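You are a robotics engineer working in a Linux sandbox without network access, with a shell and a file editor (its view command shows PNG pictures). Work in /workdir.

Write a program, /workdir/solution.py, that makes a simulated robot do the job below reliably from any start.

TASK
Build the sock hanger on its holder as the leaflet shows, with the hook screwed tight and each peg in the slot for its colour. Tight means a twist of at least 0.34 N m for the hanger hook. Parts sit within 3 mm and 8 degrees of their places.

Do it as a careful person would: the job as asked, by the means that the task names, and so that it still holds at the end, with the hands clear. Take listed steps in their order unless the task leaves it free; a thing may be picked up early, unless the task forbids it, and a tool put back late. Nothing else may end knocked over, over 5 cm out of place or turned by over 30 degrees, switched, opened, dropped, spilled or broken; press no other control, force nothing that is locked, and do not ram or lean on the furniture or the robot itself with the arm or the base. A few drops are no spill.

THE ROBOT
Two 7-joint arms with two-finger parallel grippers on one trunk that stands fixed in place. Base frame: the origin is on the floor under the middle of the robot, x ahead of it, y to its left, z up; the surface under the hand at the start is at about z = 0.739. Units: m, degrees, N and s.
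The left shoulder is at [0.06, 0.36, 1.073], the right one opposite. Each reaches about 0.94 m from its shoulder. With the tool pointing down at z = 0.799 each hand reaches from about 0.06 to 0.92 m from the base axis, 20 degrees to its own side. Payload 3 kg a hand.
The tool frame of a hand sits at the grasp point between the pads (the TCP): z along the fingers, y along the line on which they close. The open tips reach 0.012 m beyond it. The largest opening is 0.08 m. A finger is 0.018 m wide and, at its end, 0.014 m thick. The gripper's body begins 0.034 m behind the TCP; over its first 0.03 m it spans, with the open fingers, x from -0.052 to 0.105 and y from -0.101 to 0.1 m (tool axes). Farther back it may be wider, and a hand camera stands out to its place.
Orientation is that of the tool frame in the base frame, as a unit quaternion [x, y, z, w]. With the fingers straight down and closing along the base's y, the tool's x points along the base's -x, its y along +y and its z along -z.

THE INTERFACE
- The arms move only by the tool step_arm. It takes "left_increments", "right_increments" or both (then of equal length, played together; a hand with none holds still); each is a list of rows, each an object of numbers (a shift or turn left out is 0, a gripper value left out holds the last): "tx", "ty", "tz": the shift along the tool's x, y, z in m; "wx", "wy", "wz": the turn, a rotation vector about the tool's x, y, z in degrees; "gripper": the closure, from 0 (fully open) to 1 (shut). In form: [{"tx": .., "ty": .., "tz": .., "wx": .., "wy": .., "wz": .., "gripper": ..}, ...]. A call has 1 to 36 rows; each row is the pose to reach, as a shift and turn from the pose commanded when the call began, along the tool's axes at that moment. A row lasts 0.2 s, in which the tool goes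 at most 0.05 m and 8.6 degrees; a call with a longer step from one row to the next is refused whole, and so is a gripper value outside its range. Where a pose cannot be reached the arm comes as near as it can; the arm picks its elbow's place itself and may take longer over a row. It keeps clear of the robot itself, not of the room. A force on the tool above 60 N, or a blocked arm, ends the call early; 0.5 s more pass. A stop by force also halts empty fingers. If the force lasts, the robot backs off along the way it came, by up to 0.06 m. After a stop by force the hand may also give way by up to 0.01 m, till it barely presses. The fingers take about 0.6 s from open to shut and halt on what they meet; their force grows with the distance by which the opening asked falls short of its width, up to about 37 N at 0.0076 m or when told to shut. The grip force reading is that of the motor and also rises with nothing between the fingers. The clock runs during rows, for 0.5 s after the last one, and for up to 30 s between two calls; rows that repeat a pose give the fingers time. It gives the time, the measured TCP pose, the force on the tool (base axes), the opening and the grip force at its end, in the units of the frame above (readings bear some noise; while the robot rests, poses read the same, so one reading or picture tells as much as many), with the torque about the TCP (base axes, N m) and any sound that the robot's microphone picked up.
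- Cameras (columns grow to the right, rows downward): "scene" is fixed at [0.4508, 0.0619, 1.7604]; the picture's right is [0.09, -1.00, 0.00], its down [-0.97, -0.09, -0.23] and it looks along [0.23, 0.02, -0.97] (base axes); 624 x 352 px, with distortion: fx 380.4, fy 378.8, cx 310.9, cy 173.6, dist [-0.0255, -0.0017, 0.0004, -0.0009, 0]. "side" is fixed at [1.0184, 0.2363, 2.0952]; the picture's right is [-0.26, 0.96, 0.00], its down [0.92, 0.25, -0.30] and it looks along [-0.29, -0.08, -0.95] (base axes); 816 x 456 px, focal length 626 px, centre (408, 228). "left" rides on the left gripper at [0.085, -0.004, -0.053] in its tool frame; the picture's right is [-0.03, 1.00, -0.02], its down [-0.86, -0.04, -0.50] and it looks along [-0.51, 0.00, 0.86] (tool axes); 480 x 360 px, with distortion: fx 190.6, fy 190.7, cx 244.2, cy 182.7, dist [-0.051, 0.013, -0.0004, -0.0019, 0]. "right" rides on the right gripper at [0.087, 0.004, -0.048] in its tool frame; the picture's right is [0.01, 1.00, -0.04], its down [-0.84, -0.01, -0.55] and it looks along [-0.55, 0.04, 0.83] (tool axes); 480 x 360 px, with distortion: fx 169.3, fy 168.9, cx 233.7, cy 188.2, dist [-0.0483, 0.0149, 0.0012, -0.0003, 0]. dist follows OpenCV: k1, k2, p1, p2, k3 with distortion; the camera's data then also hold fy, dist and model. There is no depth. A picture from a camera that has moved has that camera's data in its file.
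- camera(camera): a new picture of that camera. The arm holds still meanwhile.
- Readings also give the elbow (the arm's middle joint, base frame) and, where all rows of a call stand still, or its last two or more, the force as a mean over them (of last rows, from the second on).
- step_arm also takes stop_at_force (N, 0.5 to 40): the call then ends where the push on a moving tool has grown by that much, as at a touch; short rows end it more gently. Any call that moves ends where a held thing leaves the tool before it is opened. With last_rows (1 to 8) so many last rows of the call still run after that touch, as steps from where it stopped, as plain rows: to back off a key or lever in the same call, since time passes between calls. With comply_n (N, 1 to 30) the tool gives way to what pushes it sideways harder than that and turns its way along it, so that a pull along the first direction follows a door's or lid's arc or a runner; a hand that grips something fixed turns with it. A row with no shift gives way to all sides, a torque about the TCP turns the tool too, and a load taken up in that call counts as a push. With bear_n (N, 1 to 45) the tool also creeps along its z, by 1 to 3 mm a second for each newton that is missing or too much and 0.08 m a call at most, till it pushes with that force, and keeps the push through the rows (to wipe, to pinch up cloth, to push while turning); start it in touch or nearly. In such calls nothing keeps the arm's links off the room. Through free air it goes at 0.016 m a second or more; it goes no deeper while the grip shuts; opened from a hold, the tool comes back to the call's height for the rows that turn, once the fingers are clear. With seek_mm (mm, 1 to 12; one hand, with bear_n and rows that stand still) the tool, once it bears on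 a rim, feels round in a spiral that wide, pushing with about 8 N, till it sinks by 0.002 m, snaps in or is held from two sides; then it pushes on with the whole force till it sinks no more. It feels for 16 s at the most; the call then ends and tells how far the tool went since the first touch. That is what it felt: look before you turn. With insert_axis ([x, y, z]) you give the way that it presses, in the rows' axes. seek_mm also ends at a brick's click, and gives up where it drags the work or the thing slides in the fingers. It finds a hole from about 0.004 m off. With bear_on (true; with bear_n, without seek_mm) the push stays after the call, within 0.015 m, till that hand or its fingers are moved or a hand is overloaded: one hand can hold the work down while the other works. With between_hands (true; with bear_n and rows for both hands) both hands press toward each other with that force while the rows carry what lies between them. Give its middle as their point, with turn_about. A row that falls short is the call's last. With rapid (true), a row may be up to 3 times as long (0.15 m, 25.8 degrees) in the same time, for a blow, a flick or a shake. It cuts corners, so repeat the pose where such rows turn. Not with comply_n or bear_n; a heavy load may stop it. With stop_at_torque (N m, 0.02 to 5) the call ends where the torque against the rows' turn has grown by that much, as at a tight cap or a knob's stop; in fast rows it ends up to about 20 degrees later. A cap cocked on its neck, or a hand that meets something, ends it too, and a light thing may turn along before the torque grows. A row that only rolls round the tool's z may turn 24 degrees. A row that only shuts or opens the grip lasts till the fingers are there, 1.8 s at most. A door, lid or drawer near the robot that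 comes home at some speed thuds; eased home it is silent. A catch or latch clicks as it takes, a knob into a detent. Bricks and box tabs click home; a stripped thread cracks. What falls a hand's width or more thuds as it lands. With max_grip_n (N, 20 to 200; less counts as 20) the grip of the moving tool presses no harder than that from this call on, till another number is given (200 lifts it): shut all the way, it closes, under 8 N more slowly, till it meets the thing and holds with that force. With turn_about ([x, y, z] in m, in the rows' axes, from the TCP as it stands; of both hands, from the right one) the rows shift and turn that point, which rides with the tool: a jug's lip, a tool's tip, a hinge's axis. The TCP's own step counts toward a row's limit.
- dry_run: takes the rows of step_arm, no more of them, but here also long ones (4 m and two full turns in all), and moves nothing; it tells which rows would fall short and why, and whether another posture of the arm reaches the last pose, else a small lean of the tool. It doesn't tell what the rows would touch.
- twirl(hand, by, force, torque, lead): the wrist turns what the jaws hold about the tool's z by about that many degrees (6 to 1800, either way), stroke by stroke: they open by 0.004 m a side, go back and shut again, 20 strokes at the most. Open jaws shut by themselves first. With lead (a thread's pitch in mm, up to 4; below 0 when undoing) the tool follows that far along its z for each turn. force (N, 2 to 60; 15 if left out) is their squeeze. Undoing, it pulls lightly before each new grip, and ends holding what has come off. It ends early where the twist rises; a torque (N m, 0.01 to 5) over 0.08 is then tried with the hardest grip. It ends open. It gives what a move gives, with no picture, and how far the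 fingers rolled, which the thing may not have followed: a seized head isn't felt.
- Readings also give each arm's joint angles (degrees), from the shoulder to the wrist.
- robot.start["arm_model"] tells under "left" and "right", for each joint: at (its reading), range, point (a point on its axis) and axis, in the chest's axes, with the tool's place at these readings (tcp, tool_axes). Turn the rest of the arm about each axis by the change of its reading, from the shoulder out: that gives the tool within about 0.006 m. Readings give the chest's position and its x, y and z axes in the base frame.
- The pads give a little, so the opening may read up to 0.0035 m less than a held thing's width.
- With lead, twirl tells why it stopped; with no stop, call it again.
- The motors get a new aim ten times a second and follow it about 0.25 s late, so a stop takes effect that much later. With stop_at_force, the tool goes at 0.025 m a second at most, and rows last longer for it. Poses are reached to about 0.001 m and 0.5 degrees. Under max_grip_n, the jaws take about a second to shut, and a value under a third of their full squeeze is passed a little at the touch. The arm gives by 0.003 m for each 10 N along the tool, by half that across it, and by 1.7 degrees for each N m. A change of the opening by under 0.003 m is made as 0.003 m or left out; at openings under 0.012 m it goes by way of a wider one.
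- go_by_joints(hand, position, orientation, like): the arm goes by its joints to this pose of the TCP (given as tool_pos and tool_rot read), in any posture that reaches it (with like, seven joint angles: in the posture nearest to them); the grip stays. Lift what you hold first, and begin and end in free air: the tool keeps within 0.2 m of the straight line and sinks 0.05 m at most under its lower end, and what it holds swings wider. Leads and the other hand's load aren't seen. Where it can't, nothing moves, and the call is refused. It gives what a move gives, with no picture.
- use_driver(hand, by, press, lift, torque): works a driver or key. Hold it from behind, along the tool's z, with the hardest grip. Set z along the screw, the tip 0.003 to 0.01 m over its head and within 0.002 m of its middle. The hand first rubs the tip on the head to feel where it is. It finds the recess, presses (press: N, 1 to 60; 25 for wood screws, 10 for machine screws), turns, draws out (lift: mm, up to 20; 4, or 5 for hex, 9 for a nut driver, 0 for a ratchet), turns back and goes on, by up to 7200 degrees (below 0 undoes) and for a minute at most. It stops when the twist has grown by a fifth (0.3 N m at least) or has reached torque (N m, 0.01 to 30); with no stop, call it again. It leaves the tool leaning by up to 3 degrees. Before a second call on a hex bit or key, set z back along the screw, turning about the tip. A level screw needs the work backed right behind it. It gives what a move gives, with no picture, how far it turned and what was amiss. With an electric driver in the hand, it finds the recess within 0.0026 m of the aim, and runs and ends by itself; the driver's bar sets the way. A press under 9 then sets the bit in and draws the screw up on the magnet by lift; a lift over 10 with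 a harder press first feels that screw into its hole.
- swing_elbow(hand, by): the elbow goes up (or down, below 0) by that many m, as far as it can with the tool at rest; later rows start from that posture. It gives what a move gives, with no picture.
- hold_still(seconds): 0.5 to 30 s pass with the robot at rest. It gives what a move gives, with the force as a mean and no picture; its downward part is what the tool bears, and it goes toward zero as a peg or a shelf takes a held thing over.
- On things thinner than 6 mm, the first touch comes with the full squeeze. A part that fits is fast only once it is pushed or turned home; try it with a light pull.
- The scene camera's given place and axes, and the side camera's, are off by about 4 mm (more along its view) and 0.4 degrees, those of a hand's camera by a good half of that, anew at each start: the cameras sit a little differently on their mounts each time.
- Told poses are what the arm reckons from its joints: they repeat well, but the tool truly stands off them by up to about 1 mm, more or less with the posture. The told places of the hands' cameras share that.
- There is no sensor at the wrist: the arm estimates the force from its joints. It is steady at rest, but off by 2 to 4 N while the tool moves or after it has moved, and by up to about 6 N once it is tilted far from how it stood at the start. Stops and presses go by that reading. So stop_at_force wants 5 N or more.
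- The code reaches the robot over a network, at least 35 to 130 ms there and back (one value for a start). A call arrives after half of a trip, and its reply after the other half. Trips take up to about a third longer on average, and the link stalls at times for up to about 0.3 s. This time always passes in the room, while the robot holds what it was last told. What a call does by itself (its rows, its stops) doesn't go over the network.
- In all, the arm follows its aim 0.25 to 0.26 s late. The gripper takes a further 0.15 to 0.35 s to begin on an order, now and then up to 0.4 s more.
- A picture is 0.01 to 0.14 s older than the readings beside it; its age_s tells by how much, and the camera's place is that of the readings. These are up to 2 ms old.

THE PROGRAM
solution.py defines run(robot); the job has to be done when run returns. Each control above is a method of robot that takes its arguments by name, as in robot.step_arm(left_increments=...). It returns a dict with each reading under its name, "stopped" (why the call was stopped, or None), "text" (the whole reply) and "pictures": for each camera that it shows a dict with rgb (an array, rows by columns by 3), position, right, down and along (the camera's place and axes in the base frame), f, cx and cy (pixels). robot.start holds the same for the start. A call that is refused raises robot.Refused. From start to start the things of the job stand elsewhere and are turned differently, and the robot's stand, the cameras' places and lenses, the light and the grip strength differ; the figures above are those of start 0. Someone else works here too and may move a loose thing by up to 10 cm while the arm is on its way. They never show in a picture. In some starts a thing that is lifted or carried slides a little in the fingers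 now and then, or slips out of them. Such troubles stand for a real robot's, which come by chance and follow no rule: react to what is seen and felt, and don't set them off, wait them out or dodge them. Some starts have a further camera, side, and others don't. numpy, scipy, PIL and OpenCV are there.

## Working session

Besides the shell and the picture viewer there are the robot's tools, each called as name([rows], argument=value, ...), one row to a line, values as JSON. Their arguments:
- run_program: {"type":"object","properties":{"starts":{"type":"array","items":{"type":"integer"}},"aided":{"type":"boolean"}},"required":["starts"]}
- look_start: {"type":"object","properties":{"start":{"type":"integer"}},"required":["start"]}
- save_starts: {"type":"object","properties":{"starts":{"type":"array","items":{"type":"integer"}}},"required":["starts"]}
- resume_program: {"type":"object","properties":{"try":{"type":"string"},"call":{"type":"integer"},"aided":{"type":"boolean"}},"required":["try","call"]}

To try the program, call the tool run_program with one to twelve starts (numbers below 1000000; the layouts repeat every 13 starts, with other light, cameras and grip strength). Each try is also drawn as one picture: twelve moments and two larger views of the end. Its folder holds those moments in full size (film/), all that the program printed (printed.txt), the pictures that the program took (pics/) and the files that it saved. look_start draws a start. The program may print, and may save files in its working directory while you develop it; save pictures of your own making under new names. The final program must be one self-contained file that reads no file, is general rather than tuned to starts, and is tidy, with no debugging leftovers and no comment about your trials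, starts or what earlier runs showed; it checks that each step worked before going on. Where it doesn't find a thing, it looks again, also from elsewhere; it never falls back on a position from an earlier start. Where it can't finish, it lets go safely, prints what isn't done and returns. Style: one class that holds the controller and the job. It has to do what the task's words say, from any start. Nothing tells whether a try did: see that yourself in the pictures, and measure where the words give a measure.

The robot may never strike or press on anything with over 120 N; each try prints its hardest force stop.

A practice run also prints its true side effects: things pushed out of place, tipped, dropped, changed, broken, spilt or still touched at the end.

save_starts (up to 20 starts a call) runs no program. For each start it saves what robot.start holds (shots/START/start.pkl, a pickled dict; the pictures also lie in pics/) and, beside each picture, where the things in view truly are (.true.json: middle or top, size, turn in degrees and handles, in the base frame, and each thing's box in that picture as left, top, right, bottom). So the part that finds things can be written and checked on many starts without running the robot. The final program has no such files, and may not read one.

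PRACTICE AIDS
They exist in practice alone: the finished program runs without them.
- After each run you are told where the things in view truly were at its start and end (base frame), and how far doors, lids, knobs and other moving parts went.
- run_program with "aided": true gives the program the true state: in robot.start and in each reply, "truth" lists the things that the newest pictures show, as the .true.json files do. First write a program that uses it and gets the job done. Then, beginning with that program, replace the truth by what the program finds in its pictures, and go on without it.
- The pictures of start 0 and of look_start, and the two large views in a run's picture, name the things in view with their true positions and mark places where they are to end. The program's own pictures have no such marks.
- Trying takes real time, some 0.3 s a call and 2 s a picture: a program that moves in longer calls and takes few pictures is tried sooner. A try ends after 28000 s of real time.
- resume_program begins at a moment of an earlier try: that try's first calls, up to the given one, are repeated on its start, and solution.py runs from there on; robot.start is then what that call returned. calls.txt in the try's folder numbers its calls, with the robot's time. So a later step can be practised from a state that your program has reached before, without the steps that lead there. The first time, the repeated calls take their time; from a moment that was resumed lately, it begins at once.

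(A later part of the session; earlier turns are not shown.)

run_program(starts=[1,2,3,5,7,8,9,10], aided=true)

```text
start 1: the program ran to its end; ended at 355 s after 173 calls; force stops 1, the hardest at 76 N; side effects: none; picture: runs/020_start1/film.png
truly, at the start (base frame, m): hanger hub middle [0.57, 0.006, 0.759], turned -115.0 degrees; hanger arm middle [0.604, 0.226, 0.744], turned 10.0 degrees; hanger arm middle [0.73, 0.341, 0.744], turned -104.0 degrees; hanger arm middle [0.593, 0.365, 0.744], turned 54.0 degrees; hanger arm middle [0.758, 0.108, 0.744], turned -86.0 degrees; hanger peg middle [0.629, -0.137, 0.781], turned 108.0 degrees; hanger peg middle [0.702, -0.208, 0.781], turned 108.0 degrees; hanger peg middle [0.784, -0.134, 0.781], turned 104.0 degrees; hanger peg middle [0.657, -0.223, 0.781], turned 108.0 degrees; hanger peg middle [0.806, -0.221, 0.781], turned 104.0 degrees; hanger peg middle [0.643, -0.18, 0.781], turned 108.0 degrees; hanger peg middle [0.84, -0.166, 0.781], turned 104.0 degrees; hanger peg middle [0.795, -0.178, 0.781], turned 104.0 degrees; hanger peg middle [0.688, -0.165, 0.781], turned 108.0 degrees; hanger peg middle [0.83, -0.123, 0.781], turned 104.0 degrees; hanger peg middle [0.674, -0.123, 0.781], turned 108.0 degrees
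truly, at the end (base frame, m): hanger hub middle [0.713, 0.038, 0.812], turned -41.0 degrees; hanger arm middle [0.596, 0.261, 0.744], turned -164.0 degrees; hanger arm middle [0.777, -0.016, 0.814], turned -40.0 degrees; hanger arm middle [0.65, 0.094, 0.814], turned 139.0 degrees; hanger arm middle [0.658, -0.026, 0.814], turned -130.0 degrees; hanger peg middle [0.629, -0.137, 0.781], turned 108.0 degrees; hanger peg middle [0.702, -0.208, 0.781], turned 108.0 degrees; hanger peg middle [0.784, -0.134, 0.781], turned 104.0 degrees; hanger peg middle [0.657, -0.223, 0.781], turned 108.0 degrees; hanger peg middle [0.806, -0.221, 0.781], turned 104.0 degrees; hanger peg middle [0.643, -0.18, 0.781], turned 108.0 degrees; hanger peg middle [0.84, -0.166, 0.781], turned 104.0 degrees; hanger peg middle [0.795, -0.178, 0.781], turned 104.0 degrees; hanger peg middle [0.688, -0.165, 0.781], turned 108.0 degrees; hanger peg middle [0.83, -0.123, 0.781], turned 104.0 degrees; hanger peg middle [0.674, -0.123, 0.781], turned 108.0 degrees
The hanger isn't finished: no white arm could be brought to its seat. Parts not in place: arm 1, hook, yellow peg of arm 1, yellow peg of arm 2, yellow peg of arm 3, yellow peg of arm 4, blue peg of arm 1, blue peg of arm 2, blue peg of arm 3, blue peg of arm 4, red peg of arm 1, red peg of arm 2, red peg of arm 3, red peg of arm 4.

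start 2: the program ran to its end; ended at 121 s after 54 calls; force stops 0; side effects: none; picture: runs/020_start2/film.png
truly, at the start (base frame, m): hanger hub middle [0.923, 0.543, 0.763], turned 104.0 degrees; hanger arm middle [0.65, 0.357, 0.748], turned 82.0 degrees; hanger arm middle [0.772, 0.506, 0.748], turned -87.0 degrees; hanger arm middle [0.576, 0.253, 0.748], turned -40.0 degrees; hanger arm middle [0.702, 0.337, 0.748], turned 81.0 degrees; hanger peg middle [0.588, -0.095, 0.784], turned 95.0 degrees; hanger peg middle [0.637, -0.135, 0.784], turned 95.0 degrees; hanger peg middle [0.751, -0.102, 0.784], turned 57.0 degrees; hanger peg middle [0.634, -0.091, 0.784], turned 95.0 degrees; hanger peg middle [0.813, -0.09, 0.784], turned 57.0 degrees; hanger peg middle [0.592, -0.138, 0.784], turned 93.0 degrees; hanger peg middle [0.789, -0.126, 0.784], turned -123.0 degrees; hanger peg middle [0.765, -0.163, 0.784], turned 57.0 degrees; hanger peg middle [0.641, -0.178, 0.784], turned 95.0 degrees; hanger peg middle [0.727, -0.138, 0.784], turned 57.0 degrees; hanger peg middle [0.596, -0.182, 0.784], turned 95.0 degrees
truly, at the end (base frame, m): hanger hub middle [1.003, 0.663, 0.758], turned -143.0 degrees; hanger arm middle [0.65, 0.357, 0.748], turned 82.0 degrees; hanger arm middle [0.772, 0.506, 0.748], turned -87.0 degrees; hanger arm middle [0.576, 0.253, 0.748], turned -40.0 degrees; hanger arm middle [0.702, 0.337, 0.748], turned 81.0 degrees; hanger peg middle [0.588, -0.095, 0.784], turned 95.0 degrees; hanger peg middle [0.637, -0.135, 0.784], turned 95.0 degrees; hanger peg middle [0.751, -0.102, 0.784], turned 57.0 degrees; hanger peg middle [0.634, -0.091, 0.784], turned 95.0 degrees; hanger peg middle [0.813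, -0.09, 0.784], turned 57.0 degrees; hanger peg middle [0.592, -0.138, 0.784], turned 93.0 degrees; hanger peg middle [0.789, -0.126, 0.784], turned -123.0 degrees; hanger peg middle [0.765, -0.163, 0.784], turned 57.0 degrees; hanger peg middle [0.641, -0.178, 0.784], turned 95.0 degrees; hanger peg middle [0.727, -0.138, 0.784], turned 57.0 degrees; hanger peg middle [0.596, -0.182, 0.784], turned 95.0 degrees
The hanger isn't finished: no teal hub could be brought to its seat. Parts not in place: hub, arm 1, arm 2, arm 3, arm 4, hook, yellow peg of arm 1, yellow peg of arm 2, yellow peg of arm 3, yellow peg of arm 4, blue peg of arm 1, blue peg of arm 2, blue peg of arm 3, blue peg of arm 4, red peg of arm 1, red peg of arm 2, red peg of arm 3, red peg of arm 4.

start 3: the program ran to its end; ended at 1348 s after 722 calls; force stops 0; side effects: none; picture: runs/020_start3/film.png
truly, at the start (base frame, m): hanger hub middle [0.835, 0.515, 0.758], turned -158.0 degrees; hanger arm middle [0.884, 0.251, 0.742], turned -165.0 degrees; hanger arm middle [0.635, 0.142, 0.742], turned 175.0 degrees; hanger arm middle [0.669, 0.292, 0.742], turned 12.0 degrees; hanger arm middle [0.784, 0.345, 0.742], turned -76.0 degrees; hanger peg middle [0.603, -0.166, 0.78], turned 74.0 degrees; hanger peg middle [0.624, -0.265, 0.78], turned 74.0 degrees; hanger peg middle [0.804, -0.192, 0.78], turned 59.0 degrees; hanger peg middle [0.636, -0.222, 0.78], turned 74.0 degrees; hanger peg middle [0.781, -0.23, 0.78], turned -119.0 degrees; hanger peg middle [0.591, -0.209, 0.78], turned 74.0 degrees; hanger peg middle [0.828, -0.153, 0.78], turned 59.0 degrees; hanger peg middle [0.821, -0.255, 0.78], turned 59.0 degrees; hanger peg middle [0.648, -0.178,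 0.78], turned 74.0 degrees; hanger peg middle [0.868, -0.178, 0.78], turned 59.0 degrees; hanger peg middle [0.578, -0.252, 0.78], turned 74.0 degrees
truly, at the end (base frame, m): hanger hub middle [0.72, 0.073, 0.811], turned 134.0 degrees; hanger arm middle [0.662, 0.134, 0.812], turned 134.0 degrees; hanger arm middle [0.782, 0.132, 0.812], turned 44.0 degrees; hanger arm middle [0.659, 0.015, 0.812], turned -136.0 degrees; hanger arm middle [0.779, 0.013, 0.812], turned -46.0 degrees; hanger peg middle [0.763, 0.03, 0.793], turned 133.0 degrees; hanger peg middle [0.678, 0.118, 0.793], turned 135.0 degrees; hanger peg middle [0.676, 0.032, 0.792], turned -137.0 degrees; hanger peg middle [0.764, 0.116, 0.793], turned 45.0 degrees; hanger peg middle [0.655, 0.142, 0.793], turned 137.0 degrees; hanger peg middle [0.789, 0.139, 0.793], turned 44.0 degrees; hanger peg middle [0.788, 0.006, 0.802], turned 134.0 degrees; hanger peg middle [0.651, 0.008, 0.793], turned 44.0 degrees; hanger peg middle [0.809, -0.018, 0.793], turned 134.0 degrees; hanger peg middle [0.632, 0.165, 0.793], turned 134.0 degrees; hanger peg middle [0.813, 0.162, 0.793], turned 44.0 degrees

start 5: the program ran to its end; ended at 799 s after 346 calls; force stops 1, the hardest at 60 N; side effects: sh arm4 was dropped, not set down; picture: runs/020_start5/film.png
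truly, at the start (base frame, m): hanger hub middle [0.625, 0.166, 0.772], turned -43.0 degrees; hanger arm middle [0.65, 0.345, 0.758], turned 62.0 degrees; hanger arm middle [0.822, 0.326, 0.758], turned -178.0 degrees; hanger arm middle [0.742, 0.128, 0.758], turned -79.0 degrees; hanger arm middle [0.788, 0.279, 0.758], turned 0.0 degrees; hanger peg middle [0.656, -0.166, 0.793], turned -95.0 degrees; hanger peg middle [0.693, -0.255, 0.793], turned 85.0 degrees; hanger peg middle [0.824, -0.264, 0.793], turned 99.0 degrees; hanger peg middle [0.701, -0.17, 0.793], turned 87.0 degrees; hanger peg middle [0.787, -0.313, 0.793], turned 99.0 degrees; hanger peg middle [0.652, -0.208, 0.793], turned 85.0 degrees; hanger peg middle [0.781, -0.271, 0.793], turned 99.0 degrees; hanger peg middle [0.831, -0.306, 0.793], turned -80.0 degrees; hanger peg middle [0.697, -0.213, 0.793], turned 85.0 degrees; hanger peg middle [0.774, -0.229, 0.793], turned 99.0 degrees; hanger peg middle [0.648, -0.251, 0.793], turned 85.0 degrees
truly, at the end (base frame, m): hanger hub middle [0.741, 0.002, 0.822], turned -137.0 degrees; hanger arm middle [0.687, 0.061, 0.824], turned 133.0 degrees; hanger arm middle [0.73, 0.19, 0.758], turned 60.0 degrees; hanger arm middle [0.673, 0.332, 0.758], turned -170.0 degrees; hanger arm middle [0.583, 0.329, 0.757], turned 34.0 degrees; hanger peg middle [0.656, -0.166, 0.793], turned -95.0 degrees; hanger peg middle [0.693, -0.255, 0.793], turned 85.0 degrees; hanger peg middle [0.824, -0.264, 0.793], turned 99.0 degrees; hanger peg middle [0.701, -0.17, 0.793], turned 87.0 degrees; hanger peg middle [0.787, -0.313, 0.793], turned 99.0 degrees; hanger peg middle [0.652, -0.208, 0.793], turned 85.0 degrees; hanger peg middle [0.781, -0.271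, 0.793], turned 99.0 degrees; hanger peg middle [0.831, -0.306, 0.793], turned -80.0 degrees; hanger peg middle [0.697, -0.213, 0.793], turned 85.0 degrees; hanger peg middle [0.774, -0.229, 0.793], turned 99.0 degrees; hanger peg middle [0.648, -0.251, 0.793], turned 85.0 degrees
The hanger isn't finished: row 1 steps farther than a row can; nothing moved. Parts not in place: arm 1, arm 3, arm 4, hook, yellow peg of arm 1, yellow peg of arm 2, yellow peg of arm 3, yellow peg of arm 4, blue peg of arm 1, blue peg of arm 2, blue peg of arm 3, blue peg of arm 4, red peg of arm 1, red peg of arm 2, red peg of arm 3, red peg of arm 4.

start 7: the program ran to its end; ended at 834 s after 391 calls; force stops 1, the hardest at 64 N; side effects: none; picture: runs/020_start7/film.png
truly, at the start (base frame, m): hanger hub middle [0.537, 0.441, 0.758], turned -81.0 degrees; hanger arm middle [0.792, 0.353, 0.744], turned -4.0 degrees; hanger arm middle [0.716, 0.425, 0.744], turned 21.0 degrees; hanger arm middle [0.641, 0.146, 0.744], turned 40.0 degrees; hanger arm middle [0.871, 0.477, 0.744], turned -28.0 degrees; hanger peg middle [0.616, -0.078, 0.779], turned 108.0 degrees; hanger peg middle [0.643, -0.16, 0.779], turned 108.0 degrees; hanger peg middle [0.773, -0.113, 0.779], turned 92.0 degrees; hanger peg middle [0.672, -0.105, 0.779], turned 108.0 degrees; hanger peg middle [0.776, -0.156, 0.779], turned 94.0 degrees; hanger peg middle [0.629, -0.119, 0.779], turned 108.0 degrees; hanger peg middle [0.818, -0.11, 0.779], turned -87.0 degrees; hanger peg middle [0.77, -0.07, 0.779], turned 95.0 degrees; hanger peg middle [0.686, -0.146, 0.779], turned 108.0 degrees; hanger peg middle [0.815, -0.067, 0.779], turned -88.0 degrees; hanger peg middle [0.659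, -0.064, 0.779], turned 108.0 degrees
truly, at the end (base frame, m): hanger hub middle [0.741, 0.117, 0.809], turned -129.0 degrees; hanger arm middle [0.791, 0.18, 0.81], turned 51.0 degrees; hanger arm middle [0.678, 0.167, 0.81], turned 142.0 degrees; hanger arm middle [0.705, 0.528, 0.802], turned 121.0 degrees; hanger arm middle [0.691, 0.054, 0.81], turned -128.0 degrees; hanger peg middle [0.616, -0.078, 0.779], turned 108.0 degrees; hanger peg middle [0.643, -0.16, 0.779], turned 108.0 degrees; hanger peg middle [0.773, -0.113, 0.779], turned 92.0 degrees; hanger peg middle [0.672, -0.105, 0.779], turned 108.0 degrees; hanger peg middle [0.776, -0.156, 0.779], turned 94.0 degrees; hanger peg middle [0.629, -0.119, 0.779], turned 108.0 degrees; hanger peg middle [0.818, -0.11, 0.779], turned -87.0 degrees; hanger peg middle [0.77, -0.07, 0.779], turned 95.0 degrees; hanger peg middle [0.686, -0.146, 0.779], turned 108.0 degrees; hanger peg middle [0.815, -0.067, 0.779], turned -88.0 degrees; hanger peg middle [0.659, -0.064, 0.779], turned 108.0 degrees
The hanger isn't finished: no white arm could be brought to its seat. Parts not in place: arm 4, hook, yellow peg of arm 1, yellow peg of arm 2, yellow peg of arm 3, yellow peg of arm 4, blue peg of arm 1, blue peg of arm 2, blue peg of arm 3, blue peg of arm 4, red peg of arm 1, red peg of arm 2, red peg of arm 3, red peg of arm 4.

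start 8: the program ran to its end; ended at 982 s after 524 calls; force stops 0; side effects: none; picture: runs/020_start8/film.png
truly, at the start (base frame, m): hanger hub middle [0.654, 0.255, 0.775], turned -6.0 degrees; hanger arm middle [0.545, 0.13, 0.76], turned 96.0 degrees; hanger arm middle [0.575, 0.397, 0.76], turned -35.0 degrees; hanger arm middle [0.844, 0.493, 0.76], turned -129.0 degrees; hanger arm middle [0.819, 0.221, 0.76], turned -140.0 degrees; hanger peg middle [0.651, -0.129, 0.796], turned 105.0 degrees; hanger peg middle [0.695, -0.118, 0.796], turned 105.0 degrees; hanger peg middle [0.789, -0.058, 0.796], turned 89.0 degrees; hanger peg middle [0.673, -0.034, 0.796], turned 105.0 degrees; hanger peg middle [0.788, -0.102, 0.796], turned 89.0 degrees; hanger peg middle [0.684, -0.076, 0.796], turned 105.0 degrees; hanger peg middle [0.834, -0.016, 0.796], turned 89.0 degrees; hanger peg middle [0.833, -0.102, 0.796], turned 89.0 degrees; hanger peg middle [0.64, -0.087, 0.796], turned -73.0 degrees; hanger peg middle [0.789, -0.015, 0.796], turned 89.0 degrees; hanger peg middle [0.629, -0.046, 0.796], turned 105.0 degrees
truly, at the end (base frame, m): hanger hub middle [0.701, 0.162, 0.826], turned -41.0 degrees; hanger arm middle [0.639, 0.213, 0.827], turned 141.0 degrees; hanger arm middle [0.764, 0.111, 0.827], turned -38.0 degrees; hanger arm middle [0.649, 0.101, 0.827], turned -130.0 degrees; hanger arm middle [0.752, 0.225, 0.827], turned 52.0 degrees; hanger peg middle [0.735, -0.082, 0.756], turned -156.0 degrees; hanger peg middle [0.738, 0.207, 0.808], turned 52.0 degrees; hanger peg middle [0.664, 0.118, 0.808], turned 49.0 degrees; hanger peg middle [0.747, 0.125, 0.808], turned 142.0 degrees; hanger peg middle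 [0.788, -0.102, 0.796], turned 89.0 degrees; hanger peg middle [0.683, -0.078, 0.796], turned 104.0 degrees; hanger peg middle [0.834, -0.016, 0.796], turned 89.0 degrees; hanger peg middle [0.833, -0.102, 0.796], turned 89.0 degrees; hanger peg middle [0.639, -0.089, 0.796], turned -76.0 degrees; hanger peg middle [0.789, -0.015, 0.796], turned 89.0 degrees; hanger peg middle [0.628, -0.047, 0.796], turned 104.0 degrees
The hanger isn't finished: no yellow peg could be brought to its seat. Parts not in place: yellow peg of arm 2, blue peg of arm 1, blue peg of arm 2, blue peg of arm 3, blue peg of arm 4, red peg of arm 1, red peg of arm 2, red peg of arm 3, red peg of arm 4.

start 9: the program ran to its end; ended at 1310 s after 696 calls; force stops 0; side effects: none; picture: runs/020_start9/film.png
truly, at the start (base frame, m): hanger hub middle [0.9, 0.151, 0.756], turned 5.0 degrees; hanger arm middle [0.772, 0.18, 0.742], turned -43.0 degrees; hanger arm middle [0.605, -0.141, 0.742], turned 42.0 degrees; hanger arm middle [0.859, -0.046, 0.742], turned -89.0 degrees; hanger arm middle [0.752, -0.178, 0.742], turned 65.0 degrees; hanger peg middle [0.563, -0.265, 0.777], turned 94.0 degrees; hanger peg middle [0.613, -0.348, 0.777], turned -85.0 degrees; hanger peg middle [0.803, -0.385, 0.777], turned 80.0 degrees; hanger peg middle [0.608, -0.262, 0.777], turned 93.0 degrees; hanger peg middle [0.81, -0.343, 0.777], turned -102.0 degrees; hanger peg middle [0.566, -0.308, 0.777], turned 94.0 degrees; hanger peg middle [0.862, -0.309, 0.777], turned 80.0 degrees; hanger peg middle [0.854, -0.351, 0.777], turned 80.0 degrees; hanger peg middle [0.61, -0.305, 0.777], turned 94.0 degrees; hanger peg middle [0.847, -0.393, 0.777], turned 80.0 degrees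; hanger peg middle [0.569, -0.351, 0.777], turned 94.0 degrees
truly, at the end (base frame, m): hanger hub middle [0.702, -0.099, 0.807], turned 38.0 degrees; hanger arm middle [0.64, -0.149, 0.808], turned -141.0 degrees; hanger arm middle [0.652, -0.036, 0.808], turned 128.0 degrees; hanger arm middle [0.764, -0.049, 0.808], turned 39.0 degrees; hanger arm middle [0.752, -0.16, 0.808], turned -50.0 degrees; hanger peg middle [0.747, -0.063, 0.789], turned 39.0 degrees; hanger peg middle [0.738, -0.143, 0.789], turned 131.0 degrees; hanger peg middle [0.666, -0.053, 0.789], turned 129.0 degrees; hanger peg middle [0.657, -0.135, 0.789], turned 42.0 degrees; hanger peg middle [0.758, -0.167, 0.789], turned -51.0 degrees; hanger peg middle [0.632, -0.155, 0.789], turned 40.0 degrees; hanger peg middle [0.647, -0.028, 0.789], turned 128.0 degrees; hanger peg middle [0.771, -0.043, 0.789], turned 39.0 degrees; hanger peg middle [0.627, -0.004, 0.789], turned -51.0 degrees; hanger peg middle [0.796, -0.023, 0.789], turned 39.0 degrees; hanger peg middle [0.778, -0.192, 0.789], turned 130.0 degrees

start 10: the program ran to its end; ended at 1715 s after 858 calls; force stops 0; side effects: none; picture: runs/020_start10/film.png
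truly, at the start (base frame, m): hanger hub middle [0.759, 0.237, 0.773], turned 10.0 degrees; hanger arm middle [0.634, 0.24, 0.758], turned 73.0 degrees; hanger arm middle [0.918, 0.14, 0.758], turned 96.0 degrees; hanger arm middle [0.622, 0.109, 0.758], turned 176.0 degrees; hanger arm middle [0.834, 0.042, 0.758], turned -32.0 degrees; hanger peg middle [0.624, -0.279, 0.794], turned -97.0 degrees; hanger peg middle [0.621, -0.323, 0.794], turned 86.0 degrees; hanger peg middle [0.766, -0.317, 0.794], turned 60.0 degrees; hanger peg middle [0.67, -0.282, 0.794], turned 86.0 degrees; hanger peg middle [0.788, -0.279, 0.794], turned 60.0 degrees; hanger peg middle [0.664, -0.37, 0.794], turned 86.0 degrees; hanger peg middle [0.81, -0.241, 0.794], turned 60.0 degrees; hanger peg middle [0.85, -0.264, 0.794], turned 60.0 degrees; hanger peg middle [0.667, -0.326, 0.794], turned 86.0 degrees; hanger peg middle [0.806, -0.34, 0.794], turned 60.0 degrees; hanger peg middle [0.618, -0.367, 0.794], turned 89.0 degrees
truly, at the end (base frame, m): hanger hub middle [0.733, -0.034, 0.825], turned 41.0 degrees; hanger arm middle [0.679, 0.029, 0.826], turned 131.0 degrees; hanger arm middle [0.796, 0.02, 0.826], turned 41.0 degrees; hanger arm middle [0.788, -0.095, 0.826], turned -48.0 degrees; hanger arm middle [0.671, -0.088, 0.826], turned -139.0 degrees; hanger peg middle [0.778, 0.005, 0.807], turned -138.0 degrees; hanger peg middle [0.688, -0.072, 0.807], turned 41.0 degrees; hanger peg middle [0.694, 0.011, 0.807], turned 131.0 degrees; hanger peg middle [0.773, -0.078, 0.807], turned -48.0 degrees; hanger peg middle [0.664, -0.094, 0.807], turned 41.0 degrees; hanger peg middle [0.794, -0.102, 0.807], turned 132.0 degrees; hanger peg middle [0.673, 0.037, 0.807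], turned -49.0 degrees; hanger peg middle [0.805, 0.027, 0.808], turned 41.0 degrees; hanger peg middle [0.828, 0.047, 0.807], turned -140.0 degrees; hanger peg middle [0.816, -0.127, 0.807], turned 132.0 degrees; hanger peg middle [0.638, -0.116, 0.807], turned 40.0 degrees
```

```bash
cd /workdir && ls && wc src/*.py; ls dev
```

```text
dev
log.txt
pics
runs
shots
solution.py
src
src_v015
start0
tmp
   142    668   5195 src/p1_geom.py
   244   1699  12503 src/p2_shapes.py
   190   1234   9884 src/p3_vision.py
   447   3028  23818 src/p4_find.py
   306   2183  16233 src/p5_plan.py
   674   4279  36745 src/p6_job.py
  2003  13091 104378 total
base.py
bundle.py
c1.py
cam.py
debug.py
drop.py
dry.py
e1.py
e2.py
e3.py
e4.py
ed.py
lg
lib.py
m1.py
m2.py
m3.py
m4.py
mont.py
ortho.py
setsize.py
sim.py
st
sv.py
t1.py
t2.py
t3.py
t4.py
t5.py
tr.py
u1.py
u2.py
u3.py
u4.py
u5.py
u6.py
x.py
yaws.py
```

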